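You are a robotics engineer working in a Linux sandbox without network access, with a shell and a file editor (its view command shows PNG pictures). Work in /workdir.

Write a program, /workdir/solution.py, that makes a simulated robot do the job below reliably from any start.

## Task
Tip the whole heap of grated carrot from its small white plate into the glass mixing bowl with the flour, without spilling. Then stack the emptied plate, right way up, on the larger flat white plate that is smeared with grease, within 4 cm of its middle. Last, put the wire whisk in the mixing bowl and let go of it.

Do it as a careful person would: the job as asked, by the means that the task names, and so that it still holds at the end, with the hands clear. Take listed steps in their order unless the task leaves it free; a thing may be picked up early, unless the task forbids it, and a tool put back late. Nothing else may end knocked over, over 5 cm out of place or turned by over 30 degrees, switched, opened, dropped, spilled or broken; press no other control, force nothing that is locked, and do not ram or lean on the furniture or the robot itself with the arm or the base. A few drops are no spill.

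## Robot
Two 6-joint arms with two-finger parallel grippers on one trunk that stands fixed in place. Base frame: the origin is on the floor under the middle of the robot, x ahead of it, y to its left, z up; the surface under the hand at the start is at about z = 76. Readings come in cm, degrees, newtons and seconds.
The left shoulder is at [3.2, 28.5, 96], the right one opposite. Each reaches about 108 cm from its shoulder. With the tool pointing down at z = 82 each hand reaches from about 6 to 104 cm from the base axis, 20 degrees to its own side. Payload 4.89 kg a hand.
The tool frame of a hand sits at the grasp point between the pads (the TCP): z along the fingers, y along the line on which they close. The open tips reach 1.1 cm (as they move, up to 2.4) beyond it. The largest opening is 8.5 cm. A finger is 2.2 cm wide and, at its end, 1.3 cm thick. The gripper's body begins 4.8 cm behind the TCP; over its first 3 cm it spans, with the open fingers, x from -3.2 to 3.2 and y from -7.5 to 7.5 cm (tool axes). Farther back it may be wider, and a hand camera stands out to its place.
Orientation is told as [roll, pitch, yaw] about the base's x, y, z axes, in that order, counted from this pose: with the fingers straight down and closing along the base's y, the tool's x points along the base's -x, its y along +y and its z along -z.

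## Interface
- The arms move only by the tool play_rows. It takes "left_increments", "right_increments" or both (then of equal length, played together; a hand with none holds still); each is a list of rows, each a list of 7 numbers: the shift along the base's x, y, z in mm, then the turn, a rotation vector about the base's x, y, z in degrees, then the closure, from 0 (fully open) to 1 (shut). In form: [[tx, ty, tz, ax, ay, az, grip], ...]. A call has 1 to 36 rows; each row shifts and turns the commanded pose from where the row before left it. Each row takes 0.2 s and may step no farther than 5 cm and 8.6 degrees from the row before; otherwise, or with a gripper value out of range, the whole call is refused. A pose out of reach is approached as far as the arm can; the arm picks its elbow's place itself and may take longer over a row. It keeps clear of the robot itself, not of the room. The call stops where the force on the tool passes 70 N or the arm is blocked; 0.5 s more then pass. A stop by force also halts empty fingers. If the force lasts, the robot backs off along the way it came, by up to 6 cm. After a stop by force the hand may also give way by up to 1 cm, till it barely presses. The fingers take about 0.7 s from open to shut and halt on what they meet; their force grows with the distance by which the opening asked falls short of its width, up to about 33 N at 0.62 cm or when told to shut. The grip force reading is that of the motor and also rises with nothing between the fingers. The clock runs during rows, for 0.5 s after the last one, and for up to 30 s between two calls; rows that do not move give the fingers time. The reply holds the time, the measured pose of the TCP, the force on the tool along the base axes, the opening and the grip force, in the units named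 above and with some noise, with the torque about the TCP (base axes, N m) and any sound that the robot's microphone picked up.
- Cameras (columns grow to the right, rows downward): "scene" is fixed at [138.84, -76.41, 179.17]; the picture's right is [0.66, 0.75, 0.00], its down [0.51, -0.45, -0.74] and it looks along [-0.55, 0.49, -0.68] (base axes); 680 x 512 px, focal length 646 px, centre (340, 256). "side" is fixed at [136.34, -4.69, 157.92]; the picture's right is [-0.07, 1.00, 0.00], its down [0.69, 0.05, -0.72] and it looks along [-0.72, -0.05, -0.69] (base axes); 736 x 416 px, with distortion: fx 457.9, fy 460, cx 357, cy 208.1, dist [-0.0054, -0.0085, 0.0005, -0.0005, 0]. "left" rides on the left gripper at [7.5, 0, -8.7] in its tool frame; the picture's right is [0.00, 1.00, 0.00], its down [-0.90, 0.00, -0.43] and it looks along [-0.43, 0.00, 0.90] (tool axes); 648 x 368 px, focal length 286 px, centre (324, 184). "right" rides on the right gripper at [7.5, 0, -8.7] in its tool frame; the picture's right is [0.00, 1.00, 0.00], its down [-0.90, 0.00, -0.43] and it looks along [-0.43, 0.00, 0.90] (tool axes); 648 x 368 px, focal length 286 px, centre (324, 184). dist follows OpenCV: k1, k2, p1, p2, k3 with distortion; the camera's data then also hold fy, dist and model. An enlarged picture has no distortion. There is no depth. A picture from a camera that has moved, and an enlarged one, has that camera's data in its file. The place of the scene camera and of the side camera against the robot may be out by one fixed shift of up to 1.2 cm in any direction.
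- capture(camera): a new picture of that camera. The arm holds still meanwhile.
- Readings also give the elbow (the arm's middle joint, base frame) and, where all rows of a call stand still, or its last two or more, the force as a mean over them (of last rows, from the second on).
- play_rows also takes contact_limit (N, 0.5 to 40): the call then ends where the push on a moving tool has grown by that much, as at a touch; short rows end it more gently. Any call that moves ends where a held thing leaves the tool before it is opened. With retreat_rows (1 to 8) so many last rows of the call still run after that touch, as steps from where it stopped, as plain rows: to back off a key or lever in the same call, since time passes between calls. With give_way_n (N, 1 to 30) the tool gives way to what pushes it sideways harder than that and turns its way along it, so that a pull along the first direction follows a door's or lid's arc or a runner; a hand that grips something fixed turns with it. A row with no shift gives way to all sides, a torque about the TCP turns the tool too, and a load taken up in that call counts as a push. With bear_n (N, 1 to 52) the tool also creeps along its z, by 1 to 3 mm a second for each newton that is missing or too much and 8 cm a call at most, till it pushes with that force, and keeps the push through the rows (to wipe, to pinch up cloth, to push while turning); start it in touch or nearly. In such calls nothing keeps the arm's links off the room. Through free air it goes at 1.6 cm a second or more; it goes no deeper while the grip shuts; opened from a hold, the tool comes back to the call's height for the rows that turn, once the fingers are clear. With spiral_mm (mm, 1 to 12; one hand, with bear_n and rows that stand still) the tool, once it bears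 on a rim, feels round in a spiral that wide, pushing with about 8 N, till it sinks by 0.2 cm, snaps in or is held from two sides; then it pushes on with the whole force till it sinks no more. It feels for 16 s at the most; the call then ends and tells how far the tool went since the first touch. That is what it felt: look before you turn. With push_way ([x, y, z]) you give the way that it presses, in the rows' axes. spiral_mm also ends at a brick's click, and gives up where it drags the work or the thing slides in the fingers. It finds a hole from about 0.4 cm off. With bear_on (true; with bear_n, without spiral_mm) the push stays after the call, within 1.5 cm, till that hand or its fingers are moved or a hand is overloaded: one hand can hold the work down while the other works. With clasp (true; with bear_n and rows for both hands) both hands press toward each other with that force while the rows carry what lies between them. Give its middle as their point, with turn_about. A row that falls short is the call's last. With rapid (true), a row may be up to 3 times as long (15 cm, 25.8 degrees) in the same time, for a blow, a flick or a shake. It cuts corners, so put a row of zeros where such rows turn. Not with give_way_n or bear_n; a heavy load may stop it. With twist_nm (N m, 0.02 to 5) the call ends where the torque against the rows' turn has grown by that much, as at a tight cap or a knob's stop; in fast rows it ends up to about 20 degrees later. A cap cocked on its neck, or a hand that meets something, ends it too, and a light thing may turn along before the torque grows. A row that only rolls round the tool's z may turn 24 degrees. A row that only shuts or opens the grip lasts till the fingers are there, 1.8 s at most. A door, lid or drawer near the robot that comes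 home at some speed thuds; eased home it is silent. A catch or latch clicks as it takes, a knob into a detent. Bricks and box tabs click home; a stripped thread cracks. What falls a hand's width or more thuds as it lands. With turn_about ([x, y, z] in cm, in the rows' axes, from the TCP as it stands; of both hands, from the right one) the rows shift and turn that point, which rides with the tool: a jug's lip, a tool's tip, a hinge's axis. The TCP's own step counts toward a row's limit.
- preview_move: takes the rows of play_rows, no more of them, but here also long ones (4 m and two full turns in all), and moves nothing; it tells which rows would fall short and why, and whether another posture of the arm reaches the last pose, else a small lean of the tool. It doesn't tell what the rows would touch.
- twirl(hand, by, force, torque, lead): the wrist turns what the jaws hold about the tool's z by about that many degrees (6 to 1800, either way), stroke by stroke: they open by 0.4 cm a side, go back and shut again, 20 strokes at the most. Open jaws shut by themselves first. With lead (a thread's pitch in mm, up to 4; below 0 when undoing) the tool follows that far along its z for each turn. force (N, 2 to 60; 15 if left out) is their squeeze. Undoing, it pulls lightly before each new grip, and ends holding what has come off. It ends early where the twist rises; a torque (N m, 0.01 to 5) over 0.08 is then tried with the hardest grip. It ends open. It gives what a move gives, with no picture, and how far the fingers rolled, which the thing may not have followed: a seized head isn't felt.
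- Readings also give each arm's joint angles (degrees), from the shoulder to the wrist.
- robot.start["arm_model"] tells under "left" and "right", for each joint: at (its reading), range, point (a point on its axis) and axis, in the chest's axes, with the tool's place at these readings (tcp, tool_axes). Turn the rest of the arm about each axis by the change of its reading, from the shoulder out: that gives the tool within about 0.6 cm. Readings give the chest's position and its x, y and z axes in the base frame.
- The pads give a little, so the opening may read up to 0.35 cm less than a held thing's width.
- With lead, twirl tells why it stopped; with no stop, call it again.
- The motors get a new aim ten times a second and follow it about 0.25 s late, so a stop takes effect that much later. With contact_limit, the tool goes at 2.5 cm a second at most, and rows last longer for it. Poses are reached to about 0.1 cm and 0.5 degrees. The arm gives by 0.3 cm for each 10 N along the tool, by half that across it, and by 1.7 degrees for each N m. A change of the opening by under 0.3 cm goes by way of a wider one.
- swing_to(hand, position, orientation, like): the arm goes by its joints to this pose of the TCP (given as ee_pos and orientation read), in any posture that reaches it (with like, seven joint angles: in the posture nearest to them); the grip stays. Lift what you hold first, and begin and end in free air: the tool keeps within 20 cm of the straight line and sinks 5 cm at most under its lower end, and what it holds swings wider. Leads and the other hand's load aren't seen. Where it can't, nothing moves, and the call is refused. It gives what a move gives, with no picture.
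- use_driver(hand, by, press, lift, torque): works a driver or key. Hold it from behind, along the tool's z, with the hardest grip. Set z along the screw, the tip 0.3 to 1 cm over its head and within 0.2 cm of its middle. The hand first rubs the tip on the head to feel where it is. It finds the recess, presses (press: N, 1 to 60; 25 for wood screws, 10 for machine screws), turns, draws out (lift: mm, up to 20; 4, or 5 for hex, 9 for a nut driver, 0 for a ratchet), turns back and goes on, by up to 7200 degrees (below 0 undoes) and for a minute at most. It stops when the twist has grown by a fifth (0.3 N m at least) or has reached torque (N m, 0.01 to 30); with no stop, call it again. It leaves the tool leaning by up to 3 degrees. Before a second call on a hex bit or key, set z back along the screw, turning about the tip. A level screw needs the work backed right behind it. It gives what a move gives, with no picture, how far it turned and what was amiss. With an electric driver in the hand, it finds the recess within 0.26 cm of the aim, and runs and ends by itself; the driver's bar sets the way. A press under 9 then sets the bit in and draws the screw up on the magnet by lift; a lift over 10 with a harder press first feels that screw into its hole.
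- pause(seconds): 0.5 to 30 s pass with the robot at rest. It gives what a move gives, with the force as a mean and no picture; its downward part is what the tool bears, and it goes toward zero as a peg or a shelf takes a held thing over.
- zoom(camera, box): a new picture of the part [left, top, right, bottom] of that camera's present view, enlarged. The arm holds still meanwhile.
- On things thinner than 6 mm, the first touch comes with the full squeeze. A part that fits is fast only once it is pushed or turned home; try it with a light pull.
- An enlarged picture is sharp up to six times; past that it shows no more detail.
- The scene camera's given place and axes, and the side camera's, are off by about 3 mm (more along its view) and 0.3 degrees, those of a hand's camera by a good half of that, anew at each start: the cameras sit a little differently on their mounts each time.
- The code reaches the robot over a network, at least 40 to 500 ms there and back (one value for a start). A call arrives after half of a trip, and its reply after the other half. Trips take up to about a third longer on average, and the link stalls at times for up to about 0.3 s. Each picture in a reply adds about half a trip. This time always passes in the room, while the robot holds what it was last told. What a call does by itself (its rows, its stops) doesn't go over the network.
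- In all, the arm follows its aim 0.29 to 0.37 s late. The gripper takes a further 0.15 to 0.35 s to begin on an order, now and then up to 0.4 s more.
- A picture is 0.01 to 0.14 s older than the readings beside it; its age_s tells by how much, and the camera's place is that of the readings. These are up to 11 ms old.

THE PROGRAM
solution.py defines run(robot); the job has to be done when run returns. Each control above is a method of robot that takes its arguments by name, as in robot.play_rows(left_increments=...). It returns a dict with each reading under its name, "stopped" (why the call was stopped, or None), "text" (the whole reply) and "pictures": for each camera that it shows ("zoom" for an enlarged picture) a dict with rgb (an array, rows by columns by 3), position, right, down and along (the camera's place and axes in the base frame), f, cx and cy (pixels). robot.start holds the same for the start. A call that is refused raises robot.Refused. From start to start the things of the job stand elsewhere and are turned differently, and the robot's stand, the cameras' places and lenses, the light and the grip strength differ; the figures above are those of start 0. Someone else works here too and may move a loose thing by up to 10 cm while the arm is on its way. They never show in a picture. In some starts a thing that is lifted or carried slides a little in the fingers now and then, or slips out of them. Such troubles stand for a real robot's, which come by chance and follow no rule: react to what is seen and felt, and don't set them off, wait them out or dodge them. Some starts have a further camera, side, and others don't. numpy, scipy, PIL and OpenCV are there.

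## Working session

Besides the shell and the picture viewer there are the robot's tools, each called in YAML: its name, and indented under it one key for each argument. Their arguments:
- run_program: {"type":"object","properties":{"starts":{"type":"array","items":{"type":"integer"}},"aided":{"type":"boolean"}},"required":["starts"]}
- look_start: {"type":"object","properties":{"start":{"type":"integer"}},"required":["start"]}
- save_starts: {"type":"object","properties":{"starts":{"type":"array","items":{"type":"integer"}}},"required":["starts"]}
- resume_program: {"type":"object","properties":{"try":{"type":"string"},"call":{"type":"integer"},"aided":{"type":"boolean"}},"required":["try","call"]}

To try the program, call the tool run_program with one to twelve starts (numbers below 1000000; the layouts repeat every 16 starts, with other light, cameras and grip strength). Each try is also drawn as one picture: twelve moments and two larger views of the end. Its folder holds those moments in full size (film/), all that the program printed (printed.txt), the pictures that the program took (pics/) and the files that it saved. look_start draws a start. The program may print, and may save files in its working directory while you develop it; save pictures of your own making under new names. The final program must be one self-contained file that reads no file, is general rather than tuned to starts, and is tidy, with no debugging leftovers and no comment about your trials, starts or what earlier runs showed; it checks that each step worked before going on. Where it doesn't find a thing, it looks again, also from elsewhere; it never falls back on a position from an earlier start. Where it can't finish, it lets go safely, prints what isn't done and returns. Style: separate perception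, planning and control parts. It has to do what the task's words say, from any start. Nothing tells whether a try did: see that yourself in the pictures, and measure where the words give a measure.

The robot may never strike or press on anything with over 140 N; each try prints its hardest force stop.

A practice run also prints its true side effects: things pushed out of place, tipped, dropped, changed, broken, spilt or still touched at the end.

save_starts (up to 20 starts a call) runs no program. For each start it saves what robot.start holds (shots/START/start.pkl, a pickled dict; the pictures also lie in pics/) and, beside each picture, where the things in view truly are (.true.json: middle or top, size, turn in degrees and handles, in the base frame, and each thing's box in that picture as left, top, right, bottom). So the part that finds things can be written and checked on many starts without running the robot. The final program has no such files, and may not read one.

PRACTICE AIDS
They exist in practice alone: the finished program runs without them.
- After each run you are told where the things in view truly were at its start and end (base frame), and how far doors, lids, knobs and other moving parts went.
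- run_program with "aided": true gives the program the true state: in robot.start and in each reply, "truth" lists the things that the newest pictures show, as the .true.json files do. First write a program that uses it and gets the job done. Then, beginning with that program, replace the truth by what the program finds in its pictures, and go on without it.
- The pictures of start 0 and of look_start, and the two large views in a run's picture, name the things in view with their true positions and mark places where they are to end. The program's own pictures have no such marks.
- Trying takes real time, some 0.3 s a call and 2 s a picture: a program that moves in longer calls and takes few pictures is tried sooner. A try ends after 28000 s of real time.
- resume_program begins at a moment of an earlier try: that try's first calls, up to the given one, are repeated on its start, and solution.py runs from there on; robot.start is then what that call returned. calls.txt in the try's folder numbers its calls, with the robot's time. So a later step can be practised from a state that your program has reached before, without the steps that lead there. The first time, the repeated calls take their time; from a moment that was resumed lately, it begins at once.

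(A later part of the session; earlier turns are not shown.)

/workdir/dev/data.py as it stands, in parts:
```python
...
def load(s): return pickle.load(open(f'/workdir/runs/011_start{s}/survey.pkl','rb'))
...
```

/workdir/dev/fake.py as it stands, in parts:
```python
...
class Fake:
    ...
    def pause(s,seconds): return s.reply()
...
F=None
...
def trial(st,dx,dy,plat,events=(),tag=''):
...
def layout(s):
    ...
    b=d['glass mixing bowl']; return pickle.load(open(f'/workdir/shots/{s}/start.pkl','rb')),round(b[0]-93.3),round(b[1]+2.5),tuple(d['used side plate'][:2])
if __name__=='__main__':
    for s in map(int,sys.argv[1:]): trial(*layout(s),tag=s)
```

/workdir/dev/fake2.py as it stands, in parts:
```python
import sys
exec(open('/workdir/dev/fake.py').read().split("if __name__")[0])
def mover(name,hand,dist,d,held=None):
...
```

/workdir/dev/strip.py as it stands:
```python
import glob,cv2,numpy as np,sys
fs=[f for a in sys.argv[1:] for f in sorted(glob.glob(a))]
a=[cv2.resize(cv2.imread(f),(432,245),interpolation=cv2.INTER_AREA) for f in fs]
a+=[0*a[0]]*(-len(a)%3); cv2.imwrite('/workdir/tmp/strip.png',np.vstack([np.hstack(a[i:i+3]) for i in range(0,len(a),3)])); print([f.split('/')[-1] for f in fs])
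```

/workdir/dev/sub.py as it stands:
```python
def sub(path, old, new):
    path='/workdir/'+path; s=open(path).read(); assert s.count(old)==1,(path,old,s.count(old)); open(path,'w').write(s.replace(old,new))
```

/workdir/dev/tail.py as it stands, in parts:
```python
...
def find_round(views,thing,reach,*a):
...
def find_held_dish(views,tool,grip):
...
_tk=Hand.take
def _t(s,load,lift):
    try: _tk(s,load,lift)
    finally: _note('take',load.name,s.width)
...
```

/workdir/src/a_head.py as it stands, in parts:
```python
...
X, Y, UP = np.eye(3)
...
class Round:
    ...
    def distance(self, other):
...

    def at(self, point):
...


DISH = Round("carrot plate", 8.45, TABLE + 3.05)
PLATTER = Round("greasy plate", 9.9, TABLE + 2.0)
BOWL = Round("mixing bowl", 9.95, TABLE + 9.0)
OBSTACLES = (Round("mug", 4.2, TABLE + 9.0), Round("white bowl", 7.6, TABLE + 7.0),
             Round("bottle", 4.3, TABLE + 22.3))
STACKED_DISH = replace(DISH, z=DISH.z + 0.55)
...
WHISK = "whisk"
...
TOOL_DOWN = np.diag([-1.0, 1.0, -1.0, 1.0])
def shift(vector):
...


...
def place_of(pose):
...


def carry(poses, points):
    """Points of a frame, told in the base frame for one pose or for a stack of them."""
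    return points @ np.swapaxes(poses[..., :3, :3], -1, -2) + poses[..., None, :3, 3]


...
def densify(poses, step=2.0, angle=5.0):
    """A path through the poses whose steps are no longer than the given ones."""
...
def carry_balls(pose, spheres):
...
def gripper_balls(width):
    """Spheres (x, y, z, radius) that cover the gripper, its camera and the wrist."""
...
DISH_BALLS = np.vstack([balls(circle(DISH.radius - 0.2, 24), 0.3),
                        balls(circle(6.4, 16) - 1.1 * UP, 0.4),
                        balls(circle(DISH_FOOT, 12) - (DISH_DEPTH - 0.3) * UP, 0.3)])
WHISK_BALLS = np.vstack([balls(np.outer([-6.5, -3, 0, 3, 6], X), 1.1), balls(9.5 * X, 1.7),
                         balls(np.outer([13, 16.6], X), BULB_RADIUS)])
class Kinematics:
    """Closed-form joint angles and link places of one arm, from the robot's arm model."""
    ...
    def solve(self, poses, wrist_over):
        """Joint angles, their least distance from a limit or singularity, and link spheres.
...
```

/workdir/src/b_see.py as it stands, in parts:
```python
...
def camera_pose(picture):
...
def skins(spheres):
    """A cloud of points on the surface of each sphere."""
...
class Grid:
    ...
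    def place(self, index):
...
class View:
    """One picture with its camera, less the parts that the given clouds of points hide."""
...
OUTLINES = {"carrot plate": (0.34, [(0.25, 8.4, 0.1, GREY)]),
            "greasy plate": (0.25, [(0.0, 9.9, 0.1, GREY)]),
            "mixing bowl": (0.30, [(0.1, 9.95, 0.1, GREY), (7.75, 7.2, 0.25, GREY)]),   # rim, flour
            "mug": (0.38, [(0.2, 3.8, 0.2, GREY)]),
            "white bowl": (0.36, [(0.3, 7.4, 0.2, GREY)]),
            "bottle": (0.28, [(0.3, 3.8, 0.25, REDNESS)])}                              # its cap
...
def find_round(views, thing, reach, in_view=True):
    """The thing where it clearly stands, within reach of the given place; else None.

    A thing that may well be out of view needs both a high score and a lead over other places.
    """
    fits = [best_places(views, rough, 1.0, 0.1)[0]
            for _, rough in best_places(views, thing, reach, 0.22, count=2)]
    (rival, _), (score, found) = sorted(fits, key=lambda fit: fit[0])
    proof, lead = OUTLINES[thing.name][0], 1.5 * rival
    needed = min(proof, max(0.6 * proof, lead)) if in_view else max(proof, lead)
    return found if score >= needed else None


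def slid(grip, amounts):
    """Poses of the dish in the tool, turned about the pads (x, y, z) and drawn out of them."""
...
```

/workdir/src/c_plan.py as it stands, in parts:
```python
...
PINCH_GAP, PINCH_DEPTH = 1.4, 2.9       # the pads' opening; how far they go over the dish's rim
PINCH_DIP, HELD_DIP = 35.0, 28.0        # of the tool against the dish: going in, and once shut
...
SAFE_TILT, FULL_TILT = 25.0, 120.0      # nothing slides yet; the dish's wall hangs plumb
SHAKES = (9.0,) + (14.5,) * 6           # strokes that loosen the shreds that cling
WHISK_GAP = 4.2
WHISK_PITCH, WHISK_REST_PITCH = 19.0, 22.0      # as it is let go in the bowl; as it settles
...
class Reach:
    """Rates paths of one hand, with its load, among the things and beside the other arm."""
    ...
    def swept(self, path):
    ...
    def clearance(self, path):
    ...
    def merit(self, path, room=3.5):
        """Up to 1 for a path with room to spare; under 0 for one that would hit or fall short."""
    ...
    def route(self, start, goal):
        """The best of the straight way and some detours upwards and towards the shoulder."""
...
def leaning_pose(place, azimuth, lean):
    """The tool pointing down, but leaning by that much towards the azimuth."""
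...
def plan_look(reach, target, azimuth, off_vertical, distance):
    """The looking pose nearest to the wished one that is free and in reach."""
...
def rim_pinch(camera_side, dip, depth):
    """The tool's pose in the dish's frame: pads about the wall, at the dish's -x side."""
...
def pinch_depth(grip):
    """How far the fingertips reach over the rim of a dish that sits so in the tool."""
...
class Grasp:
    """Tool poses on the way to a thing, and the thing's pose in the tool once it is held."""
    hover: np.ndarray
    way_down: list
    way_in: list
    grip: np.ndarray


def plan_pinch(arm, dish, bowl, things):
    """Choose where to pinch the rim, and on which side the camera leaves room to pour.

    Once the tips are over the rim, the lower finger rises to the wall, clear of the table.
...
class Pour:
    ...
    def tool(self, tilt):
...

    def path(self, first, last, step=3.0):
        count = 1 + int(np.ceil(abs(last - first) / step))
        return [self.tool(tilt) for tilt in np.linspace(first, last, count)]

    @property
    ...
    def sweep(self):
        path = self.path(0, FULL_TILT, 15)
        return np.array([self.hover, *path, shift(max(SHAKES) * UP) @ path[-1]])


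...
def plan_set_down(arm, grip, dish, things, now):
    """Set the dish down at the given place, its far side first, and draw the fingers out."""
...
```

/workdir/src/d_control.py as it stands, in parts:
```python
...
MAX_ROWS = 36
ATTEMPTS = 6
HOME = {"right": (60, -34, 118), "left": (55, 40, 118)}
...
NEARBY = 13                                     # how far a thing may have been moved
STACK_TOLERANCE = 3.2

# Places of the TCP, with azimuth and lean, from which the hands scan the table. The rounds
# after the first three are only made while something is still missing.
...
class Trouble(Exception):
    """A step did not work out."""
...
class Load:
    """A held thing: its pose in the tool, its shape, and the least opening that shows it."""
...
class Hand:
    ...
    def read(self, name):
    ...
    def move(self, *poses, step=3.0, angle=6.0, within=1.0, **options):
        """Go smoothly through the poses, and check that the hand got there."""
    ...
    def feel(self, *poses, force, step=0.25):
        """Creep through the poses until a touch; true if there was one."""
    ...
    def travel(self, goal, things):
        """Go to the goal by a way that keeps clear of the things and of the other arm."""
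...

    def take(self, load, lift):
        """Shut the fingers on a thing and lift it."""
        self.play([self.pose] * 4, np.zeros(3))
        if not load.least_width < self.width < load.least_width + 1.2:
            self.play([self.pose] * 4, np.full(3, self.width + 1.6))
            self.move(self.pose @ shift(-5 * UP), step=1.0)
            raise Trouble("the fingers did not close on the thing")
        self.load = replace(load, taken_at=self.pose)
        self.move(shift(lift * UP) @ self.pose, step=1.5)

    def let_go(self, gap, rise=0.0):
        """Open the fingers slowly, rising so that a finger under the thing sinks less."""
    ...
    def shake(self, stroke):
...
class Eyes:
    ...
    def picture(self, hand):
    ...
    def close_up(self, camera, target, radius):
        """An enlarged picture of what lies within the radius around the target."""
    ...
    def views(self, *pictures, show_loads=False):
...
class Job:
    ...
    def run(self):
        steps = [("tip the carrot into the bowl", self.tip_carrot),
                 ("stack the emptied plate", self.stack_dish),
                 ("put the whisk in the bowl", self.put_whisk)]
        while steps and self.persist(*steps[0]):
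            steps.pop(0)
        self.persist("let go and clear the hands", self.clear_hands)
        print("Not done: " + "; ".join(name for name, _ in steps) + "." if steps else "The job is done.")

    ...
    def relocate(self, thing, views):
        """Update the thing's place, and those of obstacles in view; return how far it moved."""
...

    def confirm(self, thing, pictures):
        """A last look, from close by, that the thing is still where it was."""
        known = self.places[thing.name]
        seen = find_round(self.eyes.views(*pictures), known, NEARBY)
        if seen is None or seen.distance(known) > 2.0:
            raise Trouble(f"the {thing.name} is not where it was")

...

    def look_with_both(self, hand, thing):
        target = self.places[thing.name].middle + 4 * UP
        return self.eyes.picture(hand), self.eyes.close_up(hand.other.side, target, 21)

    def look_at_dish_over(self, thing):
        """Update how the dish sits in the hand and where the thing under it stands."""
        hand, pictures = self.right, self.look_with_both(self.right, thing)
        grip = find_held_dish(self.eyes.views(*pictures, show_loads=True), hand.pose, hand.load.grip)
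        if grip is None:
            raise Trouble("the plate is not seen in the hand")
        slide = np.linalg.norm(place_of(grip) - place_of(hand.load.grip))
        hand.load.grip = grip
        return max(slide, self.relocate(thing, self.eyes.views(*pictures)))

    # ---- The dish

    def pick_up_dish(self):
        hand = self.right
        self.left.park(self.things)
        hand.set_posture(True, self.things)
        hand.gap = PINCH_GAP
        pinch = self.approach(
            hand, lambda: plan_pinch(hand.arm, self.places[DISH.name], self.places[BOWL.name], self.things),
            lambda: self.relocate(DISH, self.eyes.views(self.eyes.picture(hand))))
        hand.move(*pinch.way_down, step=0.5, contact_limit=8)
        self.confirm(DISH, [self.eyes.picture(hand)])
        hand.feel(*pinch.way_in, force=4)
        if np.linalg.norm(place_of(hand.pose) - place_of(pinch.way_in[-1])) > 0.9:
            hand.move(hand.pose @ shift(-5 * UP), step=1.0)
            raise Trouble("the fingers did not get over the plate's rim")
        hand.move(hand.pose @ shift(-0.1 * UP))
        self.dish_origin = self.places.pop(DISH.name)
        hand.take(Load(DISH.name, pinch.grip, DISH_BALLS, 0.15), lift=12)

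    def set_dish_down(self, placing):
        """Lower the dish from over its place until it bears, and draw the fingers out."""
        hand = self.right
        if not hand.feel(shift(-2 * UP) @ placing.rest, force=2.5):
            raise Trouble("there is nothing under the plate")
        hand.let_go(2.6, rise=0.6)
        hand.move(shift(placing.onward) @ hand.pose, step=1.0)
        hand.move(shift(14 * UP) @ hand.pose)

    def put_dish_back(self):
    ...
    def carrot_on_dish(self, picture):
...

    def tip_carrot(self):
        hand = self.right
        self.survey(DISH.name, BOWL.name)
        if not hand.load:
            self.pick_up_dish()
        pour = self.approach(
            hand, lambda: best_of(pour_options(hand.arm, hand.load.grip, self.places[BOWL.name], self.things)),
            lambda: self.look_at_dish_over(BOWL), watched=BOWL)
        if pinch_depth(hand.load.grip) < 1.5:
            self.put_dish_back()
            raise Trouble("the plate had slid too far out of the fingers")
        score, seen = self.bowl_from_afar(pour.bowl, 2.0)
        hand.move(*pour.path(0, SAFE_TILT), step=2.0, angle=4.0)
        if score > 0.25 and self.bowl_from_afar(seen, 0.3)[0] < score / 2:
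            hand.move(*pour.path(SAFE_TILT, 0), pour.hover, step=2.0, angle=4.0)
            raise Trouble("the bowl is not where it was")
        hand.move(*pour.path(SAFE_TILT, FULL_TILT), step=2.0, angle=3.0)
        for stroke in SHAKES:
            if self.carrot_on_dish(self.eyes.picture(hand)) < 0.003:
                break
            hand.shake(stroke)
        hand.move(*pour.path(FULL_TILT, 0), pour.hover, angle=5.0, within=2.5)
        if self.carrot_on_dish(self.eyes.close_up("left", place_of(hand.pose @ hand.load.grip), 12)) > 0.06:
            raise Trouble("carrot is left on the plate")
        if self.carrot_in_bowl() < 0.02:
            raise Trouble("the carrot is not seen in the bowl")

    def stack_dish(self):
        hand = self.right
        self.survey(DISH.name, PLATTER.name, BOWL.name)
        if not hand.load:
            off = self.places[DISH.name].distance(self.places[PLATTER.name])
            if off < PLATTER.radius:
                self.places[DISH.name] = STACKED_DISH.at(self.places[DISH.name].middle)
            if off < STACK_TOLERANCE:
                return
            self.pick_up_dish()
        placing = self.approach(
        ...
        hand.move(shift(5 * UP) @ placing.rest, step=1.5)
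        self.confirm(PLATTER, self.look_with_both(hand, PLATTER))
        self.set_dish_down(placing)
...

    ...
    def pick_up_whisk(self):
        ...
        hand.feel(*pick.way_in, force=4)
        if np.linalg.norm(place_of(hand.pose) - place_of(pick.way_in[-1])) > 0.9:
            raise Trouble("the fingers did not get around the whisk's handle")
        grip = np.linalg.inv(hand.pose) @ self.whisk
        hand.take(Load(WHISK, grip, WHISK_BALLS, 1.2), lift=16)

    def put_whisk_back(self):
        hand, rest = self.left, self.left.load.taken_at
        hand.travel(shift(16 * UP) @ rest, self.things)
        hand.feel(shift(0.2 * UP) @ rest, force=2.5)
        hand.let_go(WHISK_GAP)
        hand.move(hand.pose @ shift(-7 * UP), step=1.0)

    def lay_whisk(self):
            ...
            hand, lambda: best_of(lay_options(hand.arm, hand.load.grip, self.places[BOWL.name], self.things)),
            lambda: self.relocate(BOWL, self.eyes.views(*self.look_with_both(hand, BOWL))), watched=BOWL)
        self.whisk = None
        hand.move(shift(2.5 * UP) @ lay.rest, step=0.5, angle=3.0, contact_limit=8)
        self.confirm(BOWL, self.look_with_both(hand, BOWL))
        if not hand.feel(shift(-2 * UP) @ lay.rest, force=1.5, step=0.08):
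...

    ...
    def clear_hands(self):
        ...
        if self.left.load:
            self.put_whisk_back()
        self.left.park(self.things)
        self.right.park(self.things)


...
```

View /workdir/runs/026_start4013/film.png

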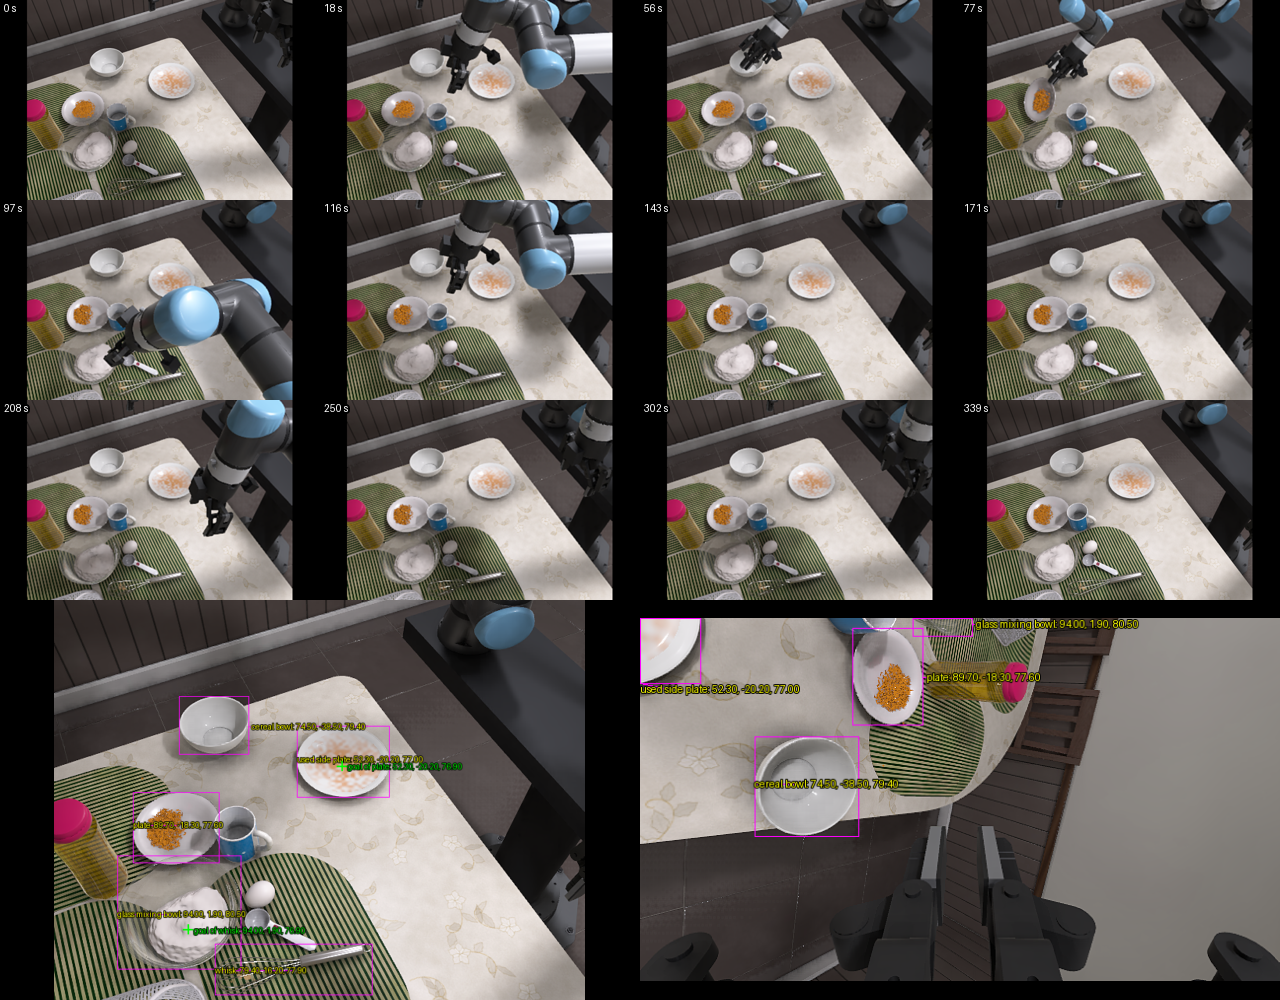

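```bash
cd /workdir; for s in 4013 6001; do sed -n 20,32p runs/026_start$s/calls.txt | tr '\n' ';'; echo; done; sed -n 20,28p runs/016_start6/calls.txt | tr '\n' ';'; ls runs/026_start4013/pics | head -40 | tr '\n' ' '; python3 - <<'EOF'
import json,glob,numpy as np
for s in (4013,6001,16,18,22,25,26,1004,1005,2011,3007,5000):
    j=json.load(open(f'/workdir/runs/026_start{s}/pics/000_right.json')); k=json.load(open(f'/workdir/runs/026_start{s}/pics/000_scene.json'))
    print(s,{a:(np.round(b,2).tolist()) for a,b in j.items() if a in('position','along','f')},np.round(k['position']))
EOF
python3 dev/strip.py 'runs/026_start4013/pics/02[0-9]_right.png' 'runs/026_start4013/film/03*' 'runs/026_start4013/pics/05[0-9]_right.png'
```

```text
20 63.9 s capture;21 69.7 s play_rows;22 71.0 s play_rows;23 72.9 s play_rows;24 76.4 s play_rows;25 80.6 s play_rows;26 83.8 s play_rows;27 88.1 s play_rows;28 89.2 s play_rows;29 92.8 s play_rows;30 96.9 s swing_to;31 99.2 s play_rows;32 99.5 s capture;
20 55.4 s capture;21 61.1 s play_rows;22 62.5 s play_rows;23 64.6 s play_rows;24 68.2 s play_rows;25 74.3 s play_rows;26 75.4 s play_rows;27 78.7 s play_rows;28 83.1 s swing_to;29 85.5 s play_rows;30 85.7 s capture;31 88.8 s play_rows;32 89.1 s capture;
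20 55.6 s capture;21 61.4 s play_rows;22 62.5 s play_rows;23 64.2 s play_rows;24 67.3 s play_rows;25 73.2 s play_rows;26 74.2 s play_rows;27 77.5 s play_rows;28 81.6 s swing_to;000_left.json 000_left.png 000_right.json 000_right.png 000_scene.json 000_scene.png 000_side.json 000_side.png 002_right.json 002_right.png 004_left.json 004_left.png 007_right.json 007_right.png 010_left.json 010_left.png 012_right.json 012_right.png 015_left.json 015_left.png 022_right.json 022_right.png 027_right.json 027_right.png 044_right.json 044_right.png 047_left.json 047_left.png 049_right.json 049_right.png 052_left.json 052_left.png 054_right.json 054_right.png 057_left.json 057_left.png 064_right.json 064_right.png 071_right.json 071_right.png 4013 {'position': [52.2, -26.42, 124.09], 'along': [0.43, 0.0, -0.9], 'f': 286.0} [ 90.  48. 170.]
6001 {'position': [44.84, -19.82, 122.45], 'along': [0.43, 0.0, -0.9], 'f': 286.0} [117.  30. 171.]
16 {'position': [38.4, -32.21, 127.44], 'along': [0.43, -0.0, -0.9], 'f': 286.0} [132.  33. 200.]
18 {'position': [45.59, -37.13, 124.26], 'along': [0.43, -0.0, -0.9], 'f': 286.0} [120. -44. 170.]
22 {'position': [44.49, -20.66, 129.77], 'along': [0.43, 0.0, -0.9], 'f': 286.0} [108. -59. 159.]
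25 {'position': [37.6, -14.69, 131.0], 'along': [0.43, 0.0, -0.9], 'f': 286.0} [  6. -92. 165.]
26 {'position': [43.75, -22.37, 129.87], 'along': [0.43, -0.0, -0.9], 'f': 286.0} [ 95.  48. 169.]
1004 {'position': [44.36, -21.29, 128.01], 'along': [0.43, 0.0, -0.9], 'f': 286.0} [143.  -8. 157.]
1005 {'position': [44.45, -21.19, 126.95], 'along': [0.43, -0.0, -0.9], 'f': 286.0} [133.  27. 151.]
2011 {'position': [44.56, -34.8, 130.53], 'along': [0.43, -0.0, -0.9], 'f': 286.0} [ 72.  70. 150.]
3007 {'position': [40.15, -29.59, 126.34], 'along': [0.43, 0.0, -0.9], 'f': 286.0} [122. -41. 166.]
5000 {'position': [40.83, -28.11, 130.81], 'along': [0.43, -0.0, -0.9], 'f': 286.0} [101. -47. 174.]
['022_right.png', '027_right.png', '03_77s.png', '054_right.png']
```

View /workdir/tmp/strip.png

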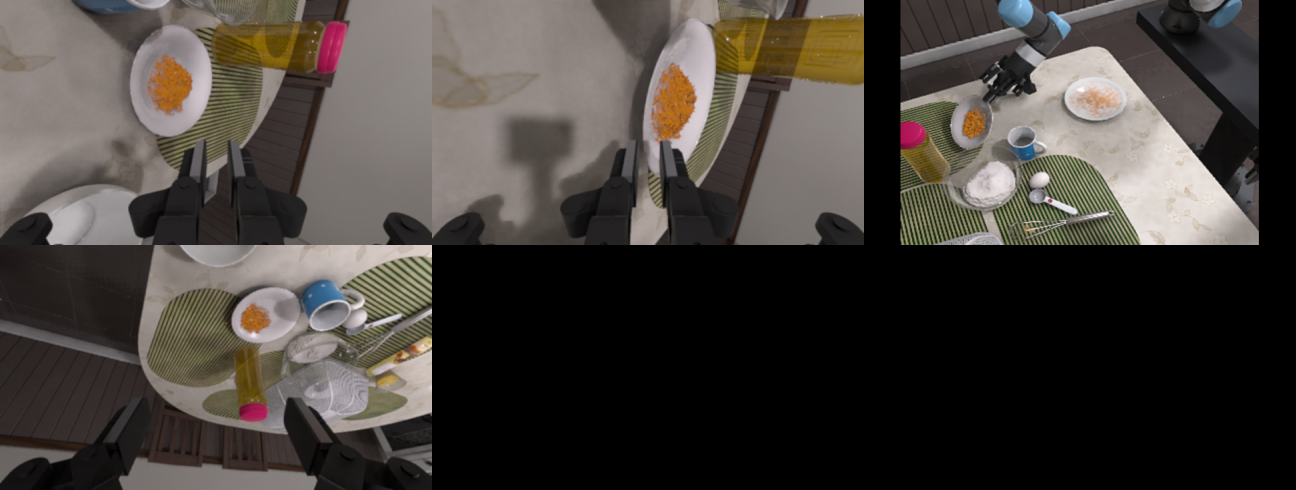

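```bash
cd /workdir; cat > dev/held1.py <<'EOF'
import glob,json,sys,time
for f in ('a_head','b_see','c_plan','d_control'): exec(open(f'/workdir/src/{f}.py').read())
np.set_printoptions(precision=1,suppress=True)
def load(f):
    j=json.load(open(f[:-4]+'.json')); j['rgb']=cv2.imread(f)[...,::-1]; return j
a=np.radians(25.5); M=shift([7.5,0,-8.7]); M[:3,:3]=np.column_stack([Y,[-np.cos(a),0,-np.sin(a)],[-np.sin(a),0,np.cos(a)]])
for d in sorted(glob.glob('/workdir/runs/026_start*')):
    fs=sorted(glob.glob(d+'/pics/*.png'))
    for i,f in enumerate(fs[:-1]):
        if 'right' in f and 'zoom' in fs[i+1] and int(fs[i+1].split('/')[-1][:3])==int(f.split('/')[-1][:3])+1:
            p,z=load(f),load(fs[i+1]); tool=camera_pose(p)@np.linalg.inv(M)
            side=1 if tool[2,1]<0 else -1
            g0=min((np.linalg.inv(rim_pinch(s,HELD_DIP,2.8)) for s in(-1,1)),key=lambda g:-(tool@g)[2,2])
            bl=list(skins(carry_balls(tool,gripper_balls(0.4))))
            t=time.time(); g1=find_held_dish([View(p,bl)],tool,g0); t=time.time()-t; g2=find_held_dish([View(p,bl),View(z,bl)],tool,g0)
            print(d.split('start')[-1],'one',None if g1 is None else ('%.1f'%pinch_depth(g1),place_of(g1)),'two',None if g2 is None else ('%.1f'%pinch_depth(g2),place_of(g2)),'%.1fs'%t); break
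EOF
python3 dev/held1.py | sed 's/array//g'
```

```text
1004 one ('2.0', ([-0. ,  4.5,  7.5])) two ('2.8', ([-0.1,  4.4,  6.7])) 1.2s
1005 one ('2.1', ([0.1, 4.4, 7.4])) two ('3.0', ([0.6, 4.3, 6.6])) 1.0s
16 one ('1.2', ([0.1, 4.5, 8.3])) two ('2.2', ([0.1, 4.4, 7.4])) 1.0s
18 one ('2.5', ([0.1, 4.4, 7. ])) two ('2.6', ([0.2, 4.4, 6.9])) 0.9s
2011 one ('3.8', ([0. , 4.4, 5.8])) two ('2.8', ([0.1, 4.5, 6.7])) 0.9s
22 one ('1.8', ([0. , 4.5, 7.6])) two ('2.7', ([0.1, 4.4, 6.9])) 1.1s
25 one ('2.0', ([-0. ,  4.5,  7.5])) two ('2.8', ([-0. ,  4.4,  6.7])) 1.0s
26 one ('-0.1', ([0. , 4.5, 9.6])) two ('1.2', ([-0. ,  4.3,  8.4])) 1.0s
3007 one ('2.2', ([0.1, 4.5, 7.3])) two ('3.1', ([0. , 4.4, 6.4])) 1.0s
5000 one ('2.0', ([-0.1,  4.4,  7.5])) two ('2.7', ([-0.3,  4.4,  6.9])) 0.9s
6001 one ('3.2', ([-0.2,  4.3,  6.4])) two ('2.7', ([-0.3,  4.3,  6.9])) 0.9s
```

```bash
cd /workdir; cp -r src old/src2; cd dev; python3 - <<'EOF'
from sub import sub
D='src/d_control.py'; C='src/c_plan.py'; B='src/b_see.py'
sub(B,'''    A thing that may well be out of view needs both a high score and a lead over other places.
''','''    A fair score will do where it leads that of any other place, or confirms the given place.
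    A thing that may well be out of view needs both a high score and such a lead.
''')
sub(B,'''    proof, lead = OUTLINES[thing.name][0], 1.5 * rival
''','''    proof, lead = OUTLINES[thing.name][0], 1.5 * rival * (found.distance(thing) > 1.0)
''')
sub(C,'''SHAKES = (9.0,) + (14.5,) * 6           # strokes that loosen the shreds that cling
''','''SHAKES = (9.0,) + (14.5,) * 4           # strokes that loosen the shreds that cling
SHAKE_RISE = 3.0                        # keeps a dish that swings in the fingers off the bowl
''')
sub(C,'''    way_in: list
    grip: np.ndarray
''','''    way_in: list
    grip: np.ndarray

    @property
    def sweep(self):
        return densify([self.hover, *self.way_down, self.way_in[-1], shift(12 * UP) @ self.way_in[-1]], 5, 10)
''')
sub(C,'''    def path(self, first, last, step=3.0):
        count = 1 + int(np.ceil(abs(last - first) / step))
        return [self.tool(tilt) for tilt in np.linspace(first, last, count)]
''','''    def path(self, first, last, rise=0.0, step=3.0):
        count = 1 + int(np.ceil(abs(last - first) / step))
        return [shift(rise * UP) @ self.tool(tilt) for tilt in np.linspace(first, last, count)]
''')
sub(C,'''        path = self.path(0, FULL_TILT, 15)
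        return np.array([self.hover, *path, shift(max(SHAKES) * UP) @ path[-1]])
''','''        path = self.path(0, FULL_TILT, step=15)
        return np.array([self.hover, *path, shift((SHAKE_RISE + max(SHAKES)) * UP) @ path[-1]])
''')
sub(D,'ATTEMPTS = 6','ATTEMPTS = 8')
sub(D,'''STACK_TOLERANCE = 3.2
''','''STACK_TOLERANCE = 3.2
GOOD_PINCH, LEAST_PINCH = 2.0, 1.5              # depths over the rim: to set out with; to pour with
''')
sub(D,'''    def take(self, load, lift):
        """Shut the fingers on a thing and lift it."""''','''    def take(self, load):
        """Shut the fingers on a thing."""''')
sub(D,'''        self.move(shift(lift * UP) @ self.pose, step=1.5)
''','''
    def lift(self, height, **options):
        self.move(shift(height * UP) @ self.pose, step=1.5, **options)

    def put_back(self, gap):
        """Lower the load, from right over it, to where it was taken from, and let go."""
        self.feel(self.load.taken_at, force=5)
        self.let_go(gap)
        self.move(self.pose @ shift(-6 * UP), step=1.0)
''')
sub(D,'''        if seen is None or seen.distance(known) > 2.0:''','''        if seen is None or seen.distance(known) > 2.0:''')
sub(D,'''    def look_with_both(self, hand, thing):
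        target = self.places[thing.name].middle + 4 * UP
        return self.eyes.picture(hand), self.eyes.close_up(hand.other.side, target, 21)

    def look_at_dish_over(self, thing):
        """Update how the dish sits in the hand and where the thing under it stands."""
        hand, pictures = self.right, self.look_with_both(self.right, thing)
        grip = find_held_dish(self.eyes.views(*pictures, show_loads=True), hand.pose, hand.load.grip)
        if grip is None:
            raise Trouble("the plate is not seen in the hand")
        slide = np.linalg.norm(place_of(grip) - place_of(hand.load.grip))
        hand.load.grip = grip
        return max(slide, self.relocate(thing, self.eyes.views(*pictures)))
''','''    def look_with_both(self, hand, thing):
        """Pictures of the thing's place from the working hand and from the watching one."""
        target = self.places.get(thing.name, thing).middle + 4 * UP
        return self.eyes.picture(hand), self.eyes.close_up(hand.other.side, target, 21)

    def look_at(self, thing, hand):
        return self.relocate(thing, self.eyes.views(*self.look_with_both(hand, thing)))

    def see_grip(self, pictures):
        """Update how the dish sits in the hand; false if it is not seen there."""
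        hand = self.right
        grip = find_held_dish(self.eyes.views(*pictures, show_loads=True), hand.pose, hand.load.grip)
        if grip is not None:
            hand.load.grip = grip
        return grip is not None

    def look_at_dish_over(self, thing):
        """Update how the dish sits in the hand and where the thing under it stands."""
        load, pictures = self.right.load, self.look_with_both(self.right, thing)
        before = load.grip
        if not self.see_grip(pictures):
            raise Trouble("the plate is not seen in the hand")
        return max(distance(load.grip, before), self.relocate(thing, self.eyes.views(*pictures)))
''')
sub('src/a_head.py','''def carry(poses, points):''','''def distance(a, b):
    return float(np.linalg.norm(place_of(a) - place_of(b)))


def carry(poses, points):''')
sub(D,'''            lambda: self.relocate(DISH, self.eyes.views(self.eyes.picture(hand))))
        hand.move(*pinch.way_down, step=0.5, contact_limit=8)
        self.confirm(DISH, [self.eyes.picture(hand)])
        hand.feel(*pinch.way_in, force=4)
        if np.linalg.norm(place_of(hand.pose) - place_of(pinch.way_in[-1])) > 0.9:''','''            lambda: self.look_at(DISH, hand), watched=DISH)
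        hand.move(*pinch.way_down, step=0.5, contact_limit=8)
        self.confirm(DISH, hand)
        hand.feel(*pinch.way_in, force=4)
        if distance(hand.pose, pinch.way_in[-1]) > 0.9:''')
sub(D,'''        hand.take(Load(DISH.name, pinch.grip, DISH_BALLS, 0.15), lift=12)
''','''        hand.take(Load(DISH.name, pinch.grip, DISH_BALLS, 0.15))
        for height in (4, 8):
            hand.lift(height)
            seen = self.see_grip(self.look_with_both(hand, self.dish_origin))
            if not seen or pinch_depth(hand.load.grip) < GOOD_PINCH:
                hand.put_back(PINCH_GAP)
                self.places[DISH.name] = self.dish_origin
                raise Trouble("the plate was sliding out of the fingers")
''')
sub(D,'''    def confirm(self, thing, pictures):
        """A last look, from close by, that the thing is still where it was."""
        known = self.places[thing.name]
        seen = find_round(self.eyes.views(*pictures), known, NEARBY)''','''    def confirm(self, thing, hand):
        """A last look, from close by, that the thing is still where it was."""
        known = self.places[thing.name]
        seen = find_round(self.eyes.views(*self.look_with_both(hand, thing)), known, NEARBY)''')
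sub(D,'self.confirm(PLATTER, self.look_with_both(hand, PLATTER))','self.confirm(PLATTER, hand)')
sub(D,'self.confirm(BOWL, self.look_with_both(hand, BOWL))','self.confirm(BOWL, hand)')
sub(D,'lambda: self.relocate(BOWL, self.eyes.views(*self.look_with_both(hand, BOWL))), watched=BOWL)','lambda: self.look_at(BOWL, hand), watched=BOWL)')
sub(D,'pinch_depth(hand.load.grip) < 1.5:','pinch_depth(hand.load.grip) < LEAST_PINCH:')
sub(D,'''        for stroke in SHAKES:
            if self.carrot_on_dish(self.eyes.picture(hand)) < 0.003:
                break
            hand.shake(stroke)
        hand.move(*pour.path(FULL_TILT, 0), pour.hover, angle=5.0, within=2.5)
''','''        hand.lift(SHAKE_RISE)
        self.shake_off(pour)
        hand.move(*pour.path(FULL_TILT, 0, SHAKE_RISE), pour.hover, angle=5.0, within=2.5)
''')
sub(D,'''    def tip_carrot(self):''','''    def shake_off(self, pour):
        """Shake the tipped dish as long as that frees shreds and the dish stays in the fingers."""
        hand, shares = self.right, [1.0, 1.0]
        for stroke in SHAKES:
            pictures = self.look_with_both(hand, BOWL)
            self.see_grip(pictures)
            shares.append(self.carrot_on_dish(pictures[0]))
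            loose = distance(hand.load.grip, pour.grip) > 3.5 or pinch_depth(hand.load.grip) < 1.2
            if loose or not 0.003 < shares[-1] < 0.85 * shares[-3]:
                return
            hand.shake(stroke)

    def tip_carrot(self):''')
sub(D,'''        if np.linalg.norm(place_of(hand.pose) - place_of(pick.way_in[-1])) > 0.9:''','''        if distance(hand.pose, pick.way_in[-1]) > 0.9:''')
sub(D,'''        hand.take(Load(WHISK, grip, WHISK_BALLS, 1.2), lift=16)

    def put_whisk_back(self):
        hand, rest = self.left, self.left.load.taken_at
        hand.travel(shift(16 * UP) @ rest, self.things)
        hand.feel(shift(0.2 * UP) @ rest, force=2.5)
        hand.let_go(WHISK_GAP)
        hand.move(hand.pose @ shift(-7 * UP), step=1.0)
''','''        hand.take(Load(WHISK, grip, WHISK_BALLS, 1.2))
        hand.lift(16)
''')
sub(D,'''            self.put_whisk_back()
''','''            self.left.travel(shift(16 * UP) @ self.left.load.taken_at, self.things)
            self.left.put_back(WHISK_GAP)
''')
sub(D,'''        hand.move(shift(14 * UP) @ hand.pose)
''','''        hand.lift(14)
''')
sub('dev/tail.py','''def _t(s,load,lift):
    try: _tk(s,load,lift)''','''def _t(s,load):
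    try: _tk(s,load)''')
EOF
cd ..; sed -i 's/def lift(self, height, \*\*options):/def lift(self, height):/; s/self.move(shift(height \* UP) @ self.pose, step=1.5, \*\*options)/self.move(shift(height * UP) @ self.pose, step=1.5)/' src/d_control.py
timeout 570 python3 dev/fake.py 0 1 2 3 4 5 6 7 8 9 10 11 12 13 14 15 | sed -e "s/'//g; s/persist, run//; s/tip_carrot/tip/g" | paste - - | cut -c1-250
```

```text
## 0 0 -5 (47.2, -23.0) The job is done.	   off 0.0 True {slack: (17.5, [travel, whisk_in_bowl, put_whisk]), arms: (6.3, [travel, watch, approach]), obst: (2.2, [feel, pick_up_dish, tip])} calls 61 139s cpu 6
## 1 0 5 (47.5, -8.9) The job is done.	   off 0.0 True {slack: (12.7, [travel, park, pick_up_whisk]), arms: (6.4, [travel, watch, approach]), obst: (2.3, [feel, pick_up_dish, tip])} calls 61 138s cpu 5
## 2 5 -5 (51.9, -17.1) The job is done.	   off 0.0 True {slack: (16.4, [travel, park, pick_up_whisk]), arms: (6.7, [travel, approach, stack_dish]), obst: (2.3, [take, pick_up_dish, tip])} calls 61 140s cpu 6
## 3 0 0 (50.5, -17.3) The job is done.	   off 0.0 True {slack: (20.2, [travel, park, pick_up_whisk]), arms: (7.5, [travel, watch, approach]), obst: (2.2, [feel, pick_up_dish, tip])} calls 61 139s cpu 6
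## 4 -5 5 (42.0, -9.3) The job is done.	   off 0.0 True {slack: (10.5, [travel, park, pick_up_whisk]), arms: (6.1, [travel, watch, approach]), obst: (2.5, [feel, pick_up_dish, tip])} calls 61 139s cpu 7
## 5 0 0 (47.6, -6.7) The job is done.	   off 0.0 True {slack: (15.8, [travel, park, pick_up_whisk]), arms: (5.9, [travel, approach, stack_dish]), obst: (2.2, [feel, pick_up_dish, tip])} calls 61 138s cpu 5
## 6 5 5 (58.4, -12.9) The job is done.	   off 0.0 True {slack: (11.9, [tip, ]), arms: (6.2, [travel, watch, approach]), obst: (2.1, [tip, persist, run])} calls 61 138s cpu 5
## 7 0 5 (48.1, -9.4) The job is done.	   off 0.0 True {slack: (12.9, [travel, park, pick_up_whisk]), arms: (6.1, [travel, watch, approach]), obst: (2.3, [feel, pick_up_dish, tip])} calls 61 138s cpu 5
## 8 0 0 (51.3, -18.8) The job is done.	   off 0.0 True {slack: (18.7, [travel, park, pick_up_whisk]), arms: (7.3, [travel, watch, approach]), obst: (2.2, [feel, pick_up_dish, tip])} calls 61 139s cpu 6
## 9 0 5 (51.2, 3.6) The job is done.	   off 0.0 True {slack: (20.6, [tip, ]), arms: (8.0, [travel, approach, stack_dish]), obst: (2.3, [feel, pick_up_dish, tip])} calls 61 138s cpu 4
## 10 -5 0 (40.5, -16.9) The job is done.	   off 0.0 True {slack: (9.4, [travel, park, pick_up_whisk]), arms: (5.2, [travel, approach, stack_dish]), obst: (2.5, [feel, pick_up_dish, tip])} calls 61 140s cpu 4
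## 11 0 -5 (48.4, -21.0) The job is done.	   off 0.0 True {slack: (17.5, [travel, whisk_in_bowl, put_whisk]), arms: (6.1, [travel, watch, approach]), obst: (2.2, [feel, pick_up_dish, tip])} calls 61 140s cpu 6
## 12 5 0 (51.9, -12.3) The job is done.	   off 0.0 True {slack: (14.0, [tip, ]), arms: (7.3, [travel, approach, stack_dish]), obst: (2.3, [take, pick_up_dish, tip])} calls 61 143s cpu 5
## 13 0 0 (52.3, -20.2) The job is done.	   off 0.0 True {slack: (17.5, [travel, park, pick_up_whisk]), arms: (6.7, [travel, approach, stack_dish]), obst: (2.2, [feel, pick_up_dish, tip])} calls 61 139s cpu 4
## 14 0 5 (50.6, -11.7) The job is done.	   off 0.0 True {slack: (17.7, [travel, park, pick_up_whisk]), arms: (6.4, [travel, approach, stack_dish]), obst: (2.3, [feel, pick_up_dish, tip])} calls 61 138s cpu 4
## 15 0 -5 (51.3, -11.8) The job is done.	   off 0.0 True {slack: (17.4, [travel, whisk_in_bowl, put_whisk]), arms: (6.3, [travel, watch, approach]), obst: (2.2, [feel, pick_up_dish, tip])} calls 61 139s cpu 4
```

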